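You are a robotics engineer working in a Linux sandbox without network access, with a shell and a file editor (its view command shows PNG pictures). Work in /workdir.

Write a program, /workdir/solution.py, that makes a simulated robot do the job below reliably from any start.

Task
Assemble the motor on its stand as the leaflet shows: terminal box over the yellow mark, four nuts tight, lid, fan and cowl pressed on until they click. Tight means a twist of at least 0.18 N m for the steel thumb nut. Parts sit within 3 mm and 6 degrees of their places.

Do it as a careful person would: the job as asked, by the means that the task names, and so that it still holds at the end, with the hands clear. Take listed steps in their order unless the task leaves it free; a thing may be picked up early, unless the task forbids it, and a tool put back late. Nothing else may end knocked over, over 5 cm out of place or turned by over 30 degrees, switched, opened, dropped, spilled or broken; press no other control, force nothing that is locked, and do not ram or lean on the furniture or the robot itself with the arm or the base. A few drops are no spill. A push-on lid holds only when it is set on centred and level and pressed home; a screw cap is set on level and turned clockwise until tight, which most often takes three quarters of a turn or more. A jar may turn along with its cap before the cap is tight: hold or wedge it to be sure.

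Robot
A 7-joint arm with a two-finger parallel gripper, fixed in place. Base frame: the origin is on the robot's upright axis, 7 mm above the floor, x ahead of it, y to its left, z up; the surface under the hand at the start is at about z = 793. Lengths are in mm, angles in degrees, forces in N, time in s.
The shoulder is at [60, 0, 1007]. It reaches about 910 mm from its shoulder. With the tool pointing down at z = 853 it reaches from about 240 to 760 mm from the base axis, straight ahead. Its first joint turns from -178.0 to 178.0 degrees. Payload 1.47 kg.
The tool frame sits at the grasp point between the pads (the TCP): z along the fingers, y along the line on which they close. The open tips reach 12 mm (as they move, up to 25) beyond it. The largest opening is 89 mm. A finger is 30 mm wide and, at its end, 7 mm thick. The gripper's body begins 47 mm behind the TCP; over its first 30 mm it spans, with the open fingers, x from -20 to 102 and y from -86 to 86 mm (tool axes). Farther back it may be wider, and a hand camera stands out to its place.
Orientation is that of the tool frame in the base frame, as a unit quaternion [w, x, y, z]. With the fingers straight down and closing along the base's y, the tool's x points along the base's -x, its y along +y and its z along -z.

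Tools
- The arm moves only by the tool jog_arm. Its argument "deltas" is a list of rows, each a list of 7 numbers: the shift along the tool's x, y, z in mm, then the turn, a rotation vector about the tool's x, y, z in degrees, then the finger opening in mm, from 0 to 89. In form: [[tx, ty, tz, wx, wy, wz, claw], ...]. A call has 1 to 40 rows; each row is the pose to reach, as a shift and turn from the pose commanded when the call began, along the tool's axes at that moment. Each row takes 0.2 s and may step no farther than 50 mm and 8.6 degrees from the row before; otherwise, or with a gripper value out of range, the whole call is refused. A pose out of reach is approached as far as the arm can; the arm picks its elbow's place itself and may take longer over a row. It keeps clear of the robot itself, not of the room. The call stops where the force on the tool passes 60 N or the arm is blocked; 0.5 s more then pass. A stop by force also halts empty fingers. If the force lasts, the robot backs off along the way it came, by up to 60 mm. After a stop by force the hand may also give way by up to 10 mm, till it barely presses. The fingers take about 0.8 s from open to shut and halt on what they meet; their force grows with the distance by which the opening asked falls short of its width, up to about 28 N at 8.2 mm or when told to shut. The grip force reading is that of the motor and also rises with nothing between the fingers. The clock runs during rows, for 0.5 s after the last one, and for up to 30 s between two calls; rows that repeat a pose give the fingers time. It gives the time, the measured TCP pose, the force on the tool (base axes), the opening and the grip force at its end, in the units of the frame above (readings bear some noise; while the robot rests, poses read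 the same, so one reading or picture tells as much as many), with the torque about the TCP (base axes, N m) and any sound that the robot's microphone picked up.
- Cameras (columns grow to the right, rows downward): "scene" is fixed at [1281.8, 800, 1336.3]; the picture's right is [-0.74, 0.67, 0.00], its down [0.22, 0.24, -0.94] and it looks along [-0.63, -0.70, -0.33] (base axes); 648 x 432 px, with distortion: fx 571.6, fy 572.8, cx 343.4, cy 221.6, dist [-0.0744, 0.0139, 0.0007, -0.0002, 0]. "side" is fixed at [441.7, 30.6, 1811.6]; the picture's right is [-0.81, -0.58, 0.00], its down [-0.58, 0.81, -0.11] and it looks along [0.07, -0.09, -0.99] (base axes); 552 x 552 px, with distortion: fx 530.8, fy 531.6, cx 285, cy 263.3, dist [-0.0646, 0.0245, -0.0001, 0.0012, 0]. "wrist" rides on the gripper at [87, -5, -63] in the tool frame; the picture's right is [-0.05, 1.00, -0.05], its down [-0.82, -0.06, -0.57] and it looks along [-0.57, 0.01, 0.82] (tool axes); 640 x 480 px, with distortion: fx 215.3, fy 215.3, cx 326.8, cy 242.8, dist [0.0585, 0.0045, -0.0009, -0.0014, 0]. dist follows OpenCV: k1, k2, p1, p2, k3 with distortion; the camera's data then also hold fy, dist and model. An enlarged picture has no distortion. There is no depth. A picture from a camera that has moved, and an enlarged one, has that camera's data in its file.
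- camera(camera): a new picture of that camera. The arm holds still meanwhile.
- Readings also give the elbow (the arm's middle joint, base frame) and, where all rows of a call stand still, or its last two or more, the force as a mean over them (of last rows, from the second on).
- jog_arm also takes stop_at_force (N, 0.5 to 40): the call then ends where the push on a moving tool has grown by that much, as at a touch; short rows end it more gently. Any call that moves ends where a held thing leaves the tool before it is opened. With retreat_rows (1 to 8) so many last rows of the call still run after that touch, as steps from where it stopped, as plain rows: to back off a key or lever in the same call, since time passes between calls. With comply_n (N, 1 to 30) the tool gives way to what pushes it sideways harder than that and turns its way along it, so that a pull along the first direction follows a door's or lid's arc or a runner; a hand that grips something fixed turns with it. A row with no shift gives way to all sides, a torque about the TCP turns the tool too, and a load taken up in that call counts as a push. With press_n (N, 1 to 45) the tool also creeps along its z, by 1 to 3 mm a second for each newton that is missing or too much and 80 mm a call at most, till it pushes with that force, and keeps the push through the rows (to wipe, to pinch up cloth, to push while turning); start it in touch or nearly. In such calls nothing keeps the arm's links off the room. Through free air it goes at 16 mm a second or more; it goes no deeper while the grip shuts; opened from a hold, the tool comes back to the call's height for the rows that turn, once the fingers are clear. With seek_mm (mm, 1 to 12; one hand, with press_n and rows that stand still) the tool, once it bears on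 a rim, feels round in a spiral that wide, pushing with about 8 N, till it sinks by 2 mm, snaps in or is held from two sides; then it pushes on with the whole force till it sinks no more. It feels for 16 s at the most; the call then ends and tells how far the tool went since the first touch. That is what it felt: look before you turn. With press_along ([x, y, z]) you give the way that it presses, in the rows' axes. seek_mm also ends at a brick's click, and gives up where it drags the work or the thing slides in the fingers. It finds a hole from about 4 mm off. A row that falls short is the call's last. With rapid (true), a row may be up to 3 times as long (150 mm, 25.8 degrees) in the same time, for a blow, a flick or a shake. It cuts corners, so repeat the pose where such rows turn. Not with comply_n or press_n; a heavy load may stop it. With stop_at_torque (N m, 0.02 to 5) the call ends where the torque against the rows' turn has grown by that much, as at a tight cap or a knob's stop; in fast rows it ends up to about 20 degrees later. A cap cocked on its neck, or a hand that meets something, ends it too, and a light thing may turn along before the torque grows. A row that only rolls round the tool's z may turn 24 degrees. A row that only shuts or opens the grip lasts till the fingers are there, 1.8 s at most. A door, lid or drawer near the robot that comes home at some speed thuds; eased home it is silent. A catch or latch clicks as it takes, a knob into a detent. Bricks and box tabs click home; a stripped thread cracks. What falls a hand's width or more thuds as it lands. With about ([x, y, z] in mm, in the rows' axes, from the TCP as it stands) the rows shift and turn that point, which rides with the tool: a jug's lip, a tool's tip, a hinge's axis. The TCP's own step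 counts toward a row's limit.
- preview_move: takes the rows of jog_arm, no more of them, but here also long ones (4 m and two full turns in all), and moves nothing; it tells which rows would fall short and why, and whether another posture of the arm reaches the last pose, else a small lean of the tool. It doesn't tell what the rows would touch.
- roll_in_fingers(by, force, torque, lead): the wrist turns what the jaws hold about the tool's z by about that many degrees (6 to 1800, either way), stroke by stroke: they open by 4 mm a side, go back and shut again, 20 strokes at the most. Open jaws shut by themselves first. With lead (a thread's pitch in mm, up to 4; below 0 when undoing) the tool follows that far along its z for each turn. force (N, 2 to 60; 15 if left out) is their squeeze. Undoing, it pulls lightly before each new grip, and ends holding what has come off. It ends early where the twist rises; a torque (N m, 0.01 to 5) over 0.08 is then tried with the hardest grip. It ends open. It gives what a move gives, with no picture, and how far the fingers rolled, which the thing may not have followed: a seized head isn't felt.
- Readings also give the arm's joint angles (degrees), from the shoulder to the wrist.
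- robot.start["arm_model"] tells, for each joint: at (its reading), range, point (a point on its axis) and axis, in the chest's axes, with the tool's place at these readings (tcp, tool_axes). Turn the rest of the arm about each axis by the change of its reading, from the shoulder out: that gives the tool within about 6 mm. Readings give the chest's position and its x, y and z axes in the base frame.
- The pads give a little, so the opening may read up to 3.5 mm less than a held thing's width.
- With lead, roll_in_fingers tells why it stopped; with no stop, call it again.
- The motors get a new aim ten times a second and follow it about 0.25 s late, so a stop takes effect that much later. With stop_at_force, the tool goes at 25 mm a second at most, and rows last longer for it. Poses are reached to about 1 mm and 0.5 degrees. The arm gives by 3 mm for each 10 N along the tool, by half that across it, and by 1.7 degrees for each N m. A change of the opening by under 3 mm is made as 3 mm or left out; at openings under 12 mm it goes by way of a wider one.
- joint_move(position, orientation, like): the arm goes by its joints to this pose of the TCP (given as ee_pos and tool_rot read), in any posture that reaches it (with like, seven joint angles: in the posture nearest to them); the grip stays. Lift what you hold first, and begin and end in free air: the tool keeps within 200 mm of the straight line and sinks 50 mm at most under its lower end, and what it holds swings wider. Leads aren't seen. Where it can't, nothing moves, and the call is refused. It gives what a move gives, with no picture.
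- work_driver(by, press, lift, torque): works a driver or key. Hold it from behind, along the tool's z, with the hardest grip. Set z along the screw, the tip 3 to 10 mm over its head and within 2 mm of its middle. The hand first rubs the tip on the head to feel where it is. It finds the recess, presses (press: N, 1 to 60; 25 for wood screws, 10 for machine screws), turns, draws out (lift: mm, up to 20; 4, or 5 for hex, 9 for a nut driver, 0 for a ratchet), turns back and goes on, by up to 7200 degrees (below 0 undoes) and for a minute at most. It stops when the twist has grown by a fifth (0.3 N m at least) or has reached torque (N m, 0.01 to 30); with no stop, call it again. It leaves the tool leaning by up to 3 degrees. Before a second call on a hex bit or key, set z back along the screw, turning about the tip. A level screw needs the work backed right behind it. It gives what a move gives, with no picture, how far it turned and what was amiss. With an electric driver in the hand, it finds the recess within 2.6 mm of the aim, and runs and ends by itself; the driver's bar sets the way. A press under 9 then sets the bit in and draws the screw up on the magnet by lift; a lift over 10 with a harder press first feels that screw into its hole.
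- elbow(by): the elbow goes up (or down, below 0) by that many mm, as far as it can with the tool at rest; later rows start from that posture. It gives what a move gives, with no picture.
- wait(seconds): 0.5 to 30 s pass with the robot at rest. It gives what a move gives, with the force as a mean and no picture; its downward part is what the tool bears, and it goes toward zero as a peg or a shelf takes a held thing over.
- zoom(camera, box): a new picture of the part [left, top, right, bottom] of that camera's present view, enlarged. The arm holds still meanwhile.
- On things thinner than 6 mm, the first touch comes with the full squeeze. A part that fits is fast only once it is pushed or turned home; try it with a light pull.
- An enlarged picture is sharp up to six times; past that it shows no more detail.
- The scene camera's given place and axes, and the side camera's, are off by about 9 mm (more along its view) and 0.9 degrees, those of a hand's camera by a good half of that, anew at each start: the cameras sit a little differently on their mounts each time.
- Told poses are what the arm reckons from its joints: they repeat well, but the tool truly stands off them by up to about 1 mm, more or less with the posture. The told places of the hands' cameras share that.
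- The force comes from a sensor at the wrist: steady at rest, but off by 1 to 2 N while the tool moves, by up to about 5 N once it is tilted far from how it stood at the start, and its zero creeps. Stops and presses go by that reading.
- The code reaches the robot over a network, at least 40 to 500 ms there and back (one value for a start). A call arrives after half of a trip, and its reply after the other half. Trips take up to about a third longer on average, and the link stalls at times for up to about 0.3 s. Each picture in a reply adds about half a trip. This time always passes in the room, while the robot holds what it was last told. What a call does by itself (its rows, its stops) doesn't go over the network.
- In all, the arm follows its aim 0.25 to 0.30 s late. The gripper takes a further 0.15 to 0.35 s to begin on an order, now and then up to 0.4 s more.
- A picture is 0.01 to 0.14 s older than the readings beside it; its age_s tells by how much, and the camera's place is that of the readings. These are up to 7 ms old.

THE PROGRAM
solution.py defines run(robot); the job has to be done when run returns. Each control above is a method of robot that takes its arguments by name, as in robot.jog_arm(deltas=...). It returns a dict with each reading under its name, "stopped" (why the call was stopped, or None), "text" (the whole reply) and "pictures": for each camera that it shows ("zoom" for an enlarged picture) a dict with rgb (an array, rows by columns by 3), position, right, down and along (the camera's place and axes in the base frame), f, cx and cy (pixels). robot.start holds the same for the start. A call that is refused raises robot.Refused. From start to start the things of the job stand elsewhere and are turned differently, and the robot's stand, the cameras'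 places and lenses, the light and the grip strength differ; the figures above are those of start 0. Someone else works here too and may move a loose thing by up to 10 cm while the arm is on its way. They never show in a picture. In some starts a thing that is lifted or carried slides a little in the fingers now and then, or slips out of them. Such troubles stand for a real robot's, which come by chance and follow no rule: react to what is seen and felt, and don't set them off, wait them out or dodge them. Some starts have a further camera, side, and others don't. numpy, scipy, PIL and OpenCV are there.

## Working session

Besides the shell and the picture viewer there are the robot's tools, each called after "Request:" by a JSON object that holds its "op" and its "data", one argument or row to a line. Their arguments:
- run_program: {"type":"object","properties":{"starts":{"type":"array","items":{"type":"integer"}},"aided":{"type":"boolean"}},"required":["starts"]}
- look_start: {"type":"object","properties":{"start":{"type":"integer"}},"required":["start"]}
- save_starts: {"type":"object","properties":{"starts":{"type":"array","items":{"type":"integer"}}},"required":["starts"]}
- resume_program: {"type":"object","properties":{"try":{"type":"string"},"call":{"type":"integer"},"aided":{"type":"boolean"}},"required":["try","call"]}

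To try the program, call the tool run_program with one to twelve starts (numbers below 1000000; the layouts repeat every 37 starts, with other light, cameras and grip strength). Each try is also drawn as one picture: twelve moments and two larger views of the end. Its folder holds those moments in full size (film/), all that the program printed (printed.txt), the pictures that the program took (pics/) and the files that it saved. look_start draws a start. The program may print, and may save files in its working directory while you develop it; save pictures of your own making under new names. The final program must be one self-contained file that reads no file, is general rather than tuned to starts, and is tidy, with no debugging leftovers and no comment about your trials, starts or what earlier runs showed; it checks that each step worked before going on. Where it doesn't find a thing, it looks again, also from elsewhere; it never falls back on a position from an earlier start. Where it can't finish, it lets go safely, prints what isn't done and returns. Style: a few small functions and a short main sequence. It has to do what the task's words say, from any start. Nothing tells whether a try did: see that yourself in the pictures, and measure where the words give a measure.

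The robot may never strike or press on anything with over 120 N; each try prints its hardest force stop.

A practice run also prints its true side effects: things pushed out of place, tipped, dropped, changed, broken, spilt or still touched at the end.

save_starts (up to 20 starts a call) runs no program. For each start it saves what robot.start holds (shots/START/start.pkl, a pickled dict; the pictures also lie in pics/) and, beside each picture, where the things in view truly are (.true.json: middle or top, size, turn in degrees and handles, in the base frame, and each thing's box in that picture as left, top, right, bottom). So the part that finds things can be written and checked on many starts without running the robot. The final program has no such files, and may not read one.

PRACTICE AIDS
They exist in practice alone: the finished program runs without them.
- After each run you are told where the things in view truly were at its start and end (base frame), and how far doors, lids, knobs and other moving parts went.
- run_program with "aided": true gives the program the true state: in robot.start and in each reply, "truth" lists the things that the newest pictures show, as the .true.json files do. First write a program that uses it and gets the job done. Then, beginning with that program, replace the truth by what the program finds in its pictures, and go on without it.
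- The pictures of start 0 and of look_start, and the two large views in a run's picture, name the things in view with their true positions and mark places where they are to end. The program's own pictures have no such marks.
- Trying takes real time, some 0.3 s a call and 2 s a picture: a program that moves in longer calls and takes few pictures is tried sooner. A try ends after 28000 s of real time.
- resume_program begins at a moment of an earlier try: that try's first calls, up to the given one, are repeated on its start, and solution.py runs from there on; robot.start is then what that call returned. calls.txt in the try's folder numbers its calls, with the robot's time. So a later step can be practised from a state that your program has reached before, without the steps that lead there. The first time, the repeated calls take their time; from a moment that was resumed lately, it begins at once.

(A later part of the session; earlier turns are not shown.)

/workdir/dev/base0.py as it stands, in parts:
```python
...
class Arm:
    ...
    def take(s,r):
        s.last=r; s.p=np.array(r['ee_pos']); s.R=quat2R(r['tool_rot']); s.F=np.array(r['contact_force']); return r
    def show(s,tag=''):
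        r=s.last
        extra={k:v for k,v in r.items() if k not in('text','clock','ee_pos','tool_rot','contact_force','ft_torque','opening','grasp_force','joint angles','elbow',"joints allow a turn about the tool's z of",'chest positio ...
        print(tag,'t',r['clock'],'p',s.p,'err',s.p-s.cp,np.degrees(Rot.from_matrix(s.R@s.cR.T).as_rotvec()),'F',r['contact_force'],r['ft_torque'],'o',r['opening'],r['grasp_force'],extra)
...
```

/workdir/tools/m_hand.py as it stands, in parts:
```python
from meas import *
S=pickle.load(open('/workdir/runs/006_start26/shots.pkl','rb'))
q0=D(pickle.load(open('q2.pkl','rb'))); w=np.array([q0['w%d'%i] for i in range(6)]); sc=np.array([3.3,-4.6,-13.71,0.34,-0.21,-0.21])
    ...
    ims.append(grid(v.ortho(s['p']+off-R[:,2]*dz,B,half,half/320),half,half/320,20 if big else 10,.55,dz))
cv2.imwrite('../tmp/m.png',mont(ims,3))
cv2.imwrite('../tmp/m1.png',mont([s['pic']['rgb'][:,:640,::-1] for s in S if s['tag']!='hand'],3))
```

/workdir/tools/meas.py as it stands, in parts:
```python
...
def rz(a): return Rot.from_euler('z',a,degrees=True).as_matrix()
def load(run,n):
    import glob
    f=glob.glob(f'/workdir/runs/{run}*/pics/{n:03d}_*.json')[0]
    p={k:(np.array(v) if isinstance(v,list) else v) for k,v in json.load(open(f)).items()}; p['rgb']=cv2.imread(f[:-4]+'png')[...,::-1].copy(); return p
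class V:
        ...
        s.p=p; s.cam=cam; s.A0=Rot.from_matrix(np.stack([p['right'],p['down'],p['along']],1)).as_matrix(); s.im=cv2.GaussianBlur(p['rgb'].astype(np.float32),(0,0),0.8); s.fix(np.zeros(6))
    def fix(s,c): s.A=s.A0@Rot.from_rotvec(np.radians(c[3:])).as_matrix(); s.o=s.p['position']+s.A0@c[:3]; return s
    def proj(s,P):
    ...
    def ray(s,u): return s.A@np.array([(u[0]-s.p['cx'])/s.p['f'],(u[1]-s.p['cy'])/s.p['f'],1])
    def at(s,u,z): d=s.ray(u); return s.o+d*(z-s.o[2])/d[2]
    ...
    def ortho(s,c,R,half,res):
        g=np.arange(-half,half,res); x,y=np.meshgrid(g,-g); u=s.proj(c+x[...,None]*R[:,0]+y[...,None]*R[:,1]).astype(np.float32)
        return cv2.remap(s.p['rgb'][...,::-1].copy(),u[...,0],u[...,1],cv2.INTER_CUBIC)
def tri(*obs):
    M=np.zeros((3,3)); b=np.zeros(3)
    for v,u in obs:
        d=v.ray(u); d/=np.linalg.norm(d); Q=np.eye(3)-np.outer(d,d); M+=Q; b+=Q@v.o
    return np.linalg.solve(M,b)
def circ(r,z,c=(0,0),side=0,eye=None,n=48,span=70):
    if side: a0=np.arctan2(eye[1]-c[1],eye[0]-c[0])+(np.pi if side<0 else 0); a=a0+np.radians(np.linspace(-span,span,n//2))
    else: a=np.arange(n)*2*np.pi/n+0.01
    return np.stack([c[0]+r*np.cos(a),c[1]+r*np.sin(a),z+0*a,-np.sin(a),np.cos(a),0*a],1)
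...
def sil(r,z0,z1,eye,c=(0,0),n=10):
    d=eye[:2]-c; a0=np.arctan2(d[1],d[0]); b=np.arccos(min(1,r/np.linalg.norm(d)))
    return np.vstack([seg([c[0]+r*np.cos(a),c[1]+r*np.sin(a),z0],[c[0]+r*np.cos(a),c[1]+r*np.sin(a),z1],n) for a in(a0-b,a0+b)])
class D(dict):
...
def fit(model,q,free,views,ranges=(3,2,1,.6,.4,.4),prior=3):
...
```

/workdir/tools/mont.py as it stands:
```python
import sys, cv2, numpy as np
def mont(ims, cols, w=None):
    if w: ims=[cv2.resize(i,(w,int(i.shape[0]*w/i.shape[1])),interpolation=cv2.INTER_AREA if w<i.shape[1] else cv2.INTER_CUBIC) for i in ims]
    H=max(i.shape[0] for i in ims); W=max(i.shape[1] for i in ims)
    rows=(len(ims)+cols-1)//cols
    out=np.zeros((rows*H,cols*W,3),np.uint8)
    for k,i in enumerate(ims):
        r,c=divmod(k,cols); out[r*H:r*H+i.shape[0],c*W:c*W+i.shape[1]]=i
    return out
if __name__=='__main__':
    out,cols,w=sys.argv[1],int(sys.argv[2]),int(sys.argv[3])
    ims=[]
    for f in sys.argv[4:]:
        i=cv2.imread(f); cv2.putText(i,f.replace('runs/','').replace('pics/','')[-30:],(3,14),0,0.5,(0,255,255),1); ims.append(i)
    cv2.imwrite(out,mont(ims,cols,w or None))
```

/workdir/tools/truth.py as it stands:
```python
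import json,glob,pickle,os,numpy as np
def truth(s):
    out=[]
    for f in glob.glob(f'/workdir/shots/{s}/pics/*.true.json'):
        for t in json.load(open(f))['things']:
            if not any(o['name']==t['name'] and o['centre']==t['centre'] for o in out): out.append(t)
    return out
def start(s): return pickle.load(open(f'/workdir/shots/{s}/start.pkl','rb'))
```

```bash
cd /workdir && d=$(ls -d runs/* | tail -1); cut -c1-60 $d/printed.txt | head -18
```

```text
0 [ 0.4 -0.4 -0.2] [-0.13 -0.09  0.01] [82.4, -17.1, -13.3, 
zero [ 0.4 -0.2 -0.2] [-0.11  0.02  0.01] [82.4, -17.1, -13.
zero [ 0.4 -0.2 -0.2] [-0.11  0.02  0.01] [82.4, -17.1, -13.
zero [ 0.4 -0.2 -0.2] [-0.11  0.02  0.01] [82.4, -17.1, -13.
x.1 [ 0.3 -0.2 -0.2] [-0.11  0.02  0.01] [82.4, -17.1, -13.3
x.1 [ 0.2 -0.2 -0.2] [-0.11  0.02  0.01] [82.4, -17.1, -13.3
x.1 [ 0.1 -0.2 -0.2] [-0.11  0.02  0.01] [82.4, -17.1, -13.3
x.1 [ 0.  -0.2 -0.2] [-0.11  0.02  0.01] [82.4, -17.1, -13.3
x.5 [ 0.6  0.  -0.3] [-0.11  0.02  0.13] [82.4, -17.0, -13.4
x.5 [ 0.1  0.1 -0.3] [-0.11  0.02  0.01] [82.4, -17.0, -13.4
x.5 [ 0.6  0.2 -0.1] [-0.11  0.02  0.01] [82.3, -16.9, -13.5
x.5 [ 0.1  0.3 -0.1] [-0.11  0.02  0.01] [82.3, -16.9, -13.5
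z.5 [0.1 0.3 0.5] [-0.11  0.02  0.01] [82.3, -16.9, -13.5, 1
z.5 [ 0.4 -0.9 -0.3] [-0.11  0.02  0.01] [82.2, -17.0, -13.5
z.5 [ 0.3 -0.9  0.3] [-0.11  0.02  0.01] [82.3, -17.0, -13.5
z.5 [ 0.2 -0.8 -0.2] [-0.11  0.02  0.01] [82.2, -16.9, -13.5
z5 [ 0.3 -0.5  0.2] [-0.11  0.02  0.01] [82.2, -16.5, -13.6,
z5 [ 0.3 -0.5  0.1] [-0.11  0.02  0.01] [82.1, -16.2, -13.6,
```

```bash
cd /workdir/tools; cat > m_hold.py <<'E'
from meas import *
S=pickle.load(open('/workdir/runs/006_start26/shots.pkl','rb'))
q0=D(pickle.load(open('q2.pkl','rb'))); w=np.array([q0['w%d'%i] for i in range(6)]); sc=np.array([3.3,-4.6,-13.71,0.34,-0.21,-0.21])
H=[V(s['pic'],'w').fix(w) for s in S if s['tag']=='holder']
p=tri((H[0],(321,265)),(H[1],(935-640,253)),(H[2],(1616-1280,303))); print(p)
m=lambda q,e:np.vstack([circ(q.r1,q.h),circ(q.r2,q.h),circ(q.r3,q.h3),sil(q.r1,8,40,e),circ(q.r1,q.h0,side=1,eye=e)])
q=fit(m,dict(x=p[0],y=p[1],z=794.45,yaw=0,r1=12,r2=6.2,r3=5.2,h=p[2]-794.4,h3=p[2]-795.6,h0=4),['x','y','r1','r2','r3','h','h3','h0'],H,(1,.7,.5,.4))
print([H[1].at(u,798)[:2]-p[:2] for u in [(864-640,165),(1047-640,195),(1015-640,378),(833-640,345)]])
L=[V(s['pic'],s['cam'][0]).fix(w if s['cam']=='wrist' else sc) for s in S if s['tag']=='leaflet']
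sift=cv2.SIFT_create(); K=[sift.detectAndCompute(cv2.resize(v.p['rgb'],None,fx=2,fy=2),None) for v in L[:2]]
M=[a for a,b in cv2.BFMatcher().knnMatch(K[0][1],K[1][1],k=2) if a.distance<.6*b.distance]
P=np.array([tri((L[0],np.array(K[0][0][a.queryIdx].pt)/2-.25),(L[1],np.array(K[1][0][a.trainIdx].pt)/2-.25)) for a in M])
best=0
for i in range(500):
    a,b,c=P[np.random.choice(len(P),3,False)]; n=np.cross(b-a,c-a); n/=np.linalg.norm(n)+1e-9; ok=abs((P-a)@n)<1
    if ok.sum()>np.sum(best) and np.linalg.norm(n)>.5: best=ok
Q=P[best]; n=np.linalg.svd(Q-Q.mean(0))[2][2]; n*=np.sign(n[2]); print(len(P),len(Q),n,np.degrees(np.arccos(n[2])))
ex=np.cross([0,0,1],n); ex/=np.linalg.norm(ex); ey=np.cross(n,ex)
def hit(v,u): d=v.ray(u); return v.o+d*((Q.mean(0)-v.o)@n)/(d@n)
a,b=hit(L[1],(761-640,611-480)),hit(L[1],(1136-640,636-480)); print(a,b,np.linalg.norm(a-b),np.degrees(np.arctan2(ex[1],ex[0])))
o=(a+b)/2; o=o-ey*(o[2]-794.45)/ey[2]; print(o)
ims=[]
for v in (L[0],L[2]):
    im=v.ortho(o+ey*150,np.stack([ex,ey],1),220,.5)[100:780].copy()
    for k in range(-220,221,20): cv2.putText(im,str(k),(int((k+220)*2)-12,675),0,.35,(0,0,255)); im[::5,min(879,(k+220)*2)]=(0,255,0)
    for k in range(0,310,20): cv2.putText(im,str(k),(0,640-2*k),0,.35,(0,0,255)); im[640-2*k,::5]=(0,255,0)
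    ims.append(im)
cv2.imwrite('../tmp/m.png',mont(ims,2))
from truth import *
az=lambda p:np.degrees(np.arctan2(p[1],p[0]-60)); far=[]; rel=[];g=[]
for s in range(37):
    T=truth(s); d=start(s); st=[t for t in T if t['name']=='motor stand']; c=d['pictures']['scene']
    far+=[(round(np.hypot(t['centre'][0]-60,t['centre'][1])),t['name'][-7:],s) for t in T if t['name'] not in('leaflet','lid','dusting brush')]
    if st:
        p=st[0]['centre']; G=c['position']+c['along']*(900-c['position'][2])/c['along'][2]
        g.append((round(az(p)),round(az(G)-az(p)),round(az(d['ee_pos'])-az(p))))
        rel+=[rz(-az(p))@(np.array(t['centre'])-[60,0,0]) for t in T if t['name'] not in('leaflet','lid','dusting brush')]
print(sorted(far)[::-1][:22],sorted(far)[:5],[f for f in sorted(far) if 'stand' in f[1]][::6]); print(g); rel=np.array(rel)
for a in range(150,850,100): k=(rel[:,0]>a)&(rel[:,0]<a+100); print(a,k.sum(),rel[k,1].min().round(),rel[k,1].max().round())
from scipy.spatial.transform import Rotation as Rot
o=[]
for s in range(40):
    d=start(s); q=d['tool_rot']; R=Rot.from_quat([*q[1:],q[0]]).as_matrix(); w=d['pictures']['wrist']; o.append([*R.T@(w['position']-d['ee_pos']),*R.T@w['along'],w['f'],*w['rgb'].shape[:2],d['joint angles'][6],R[2,2]])
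print(np.min(o,0),np.max(o,0))
E
python3 m_hold.py
```

```text
[424.74 451.1  837.69]
n 561 med 0.083 {'x': 424.62, 'y': 451.02, 'r1': 13.02, 'r2': 5.51, 'r3': 5.51, 'h': 43.34, 'h3': 43.09, 'h0': 5.2}
[array([ 0.47, 35.53]), array([36.07, -0.83]), array([ -0.53, -35.68]), array([-34.92,   0.33])]
315 237 [-0.67 -0.55  0.5 ] 60.02177642400085
[603.41 446.7  801.45] [337.51 768.35 800.2 ] 417.3300544060923 -50.51995477199589
[467.62 605.19 794.45]
[(881, 'box lid', 8), (823, 'umb nut', 29), (821, 'stator', 3), (816, 'bearing', 3), (814, 'stator', 20), (811, 'stator', 22), (796, 'stator', 8), (791, 'l board', 22), (782, 'stator', 7), (782, 'bearing', 36), (771, 'stator', 17), (769, 'bearing', 13), (768, 'bearing', 22), (766, 'umb nut', 33), (763, 'umb nut', 7), (763, 'l board', 33), (757, 'stator', 6), (753, 'stator', 0), (750, 'stator', 28), (745, 'stator', 29), (743, 'bearing', 14), (742, 'l board', 9)] [(228, 'umb nut', 24), (232, 'ing fan', 16), (257, 'ing fan', 6), (266, 'bearing', 30), (268, 'ing fan', 13)] [(463, 'r stand', 5), (531, 'r stand', 1), (550, 'r stand', 4), (585, 'r stand', 11), (631, 'r stand', 20)]
[(-16, -3, -24), (67, 11, 34), (45, 4, -22), (56, 11, 6), (-59, -17, 27), (35, -1, 13), (52, -6, 19), (12, 2, 4), (63, 16, 23), (23, 1, -9), (56, 2, -32), (37, 6, 43), (44, -4, -2), (60, 2, 10), (18, -1, 10), (50, 1, -28), (45, 8, -23), (38, 9, 31), (64, 7, 34), (36, -3, 13), (26, 6, -23), (46, 4, 28), (24, -5, 31), (23, -12, -38), (-11, 9, 0)]
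150 2 -144.0 -48.0
250 41 -261.0 254.0
350 101 -302.0 340.0
450 78 -306.0 344.0
550 81 -264.0 387.0
650 40 -210.0 353.0
750 6 37.0 104.0
[  82.59   -7.1   -64.2    -0.59   -0.06    0.81  184.    480.    640.   -151.7    -1.  ] [ 94.8    5.17 -57.6   -0.44   0.07   0.9  301.7  480.   640.   163.5   -1.  ]
```

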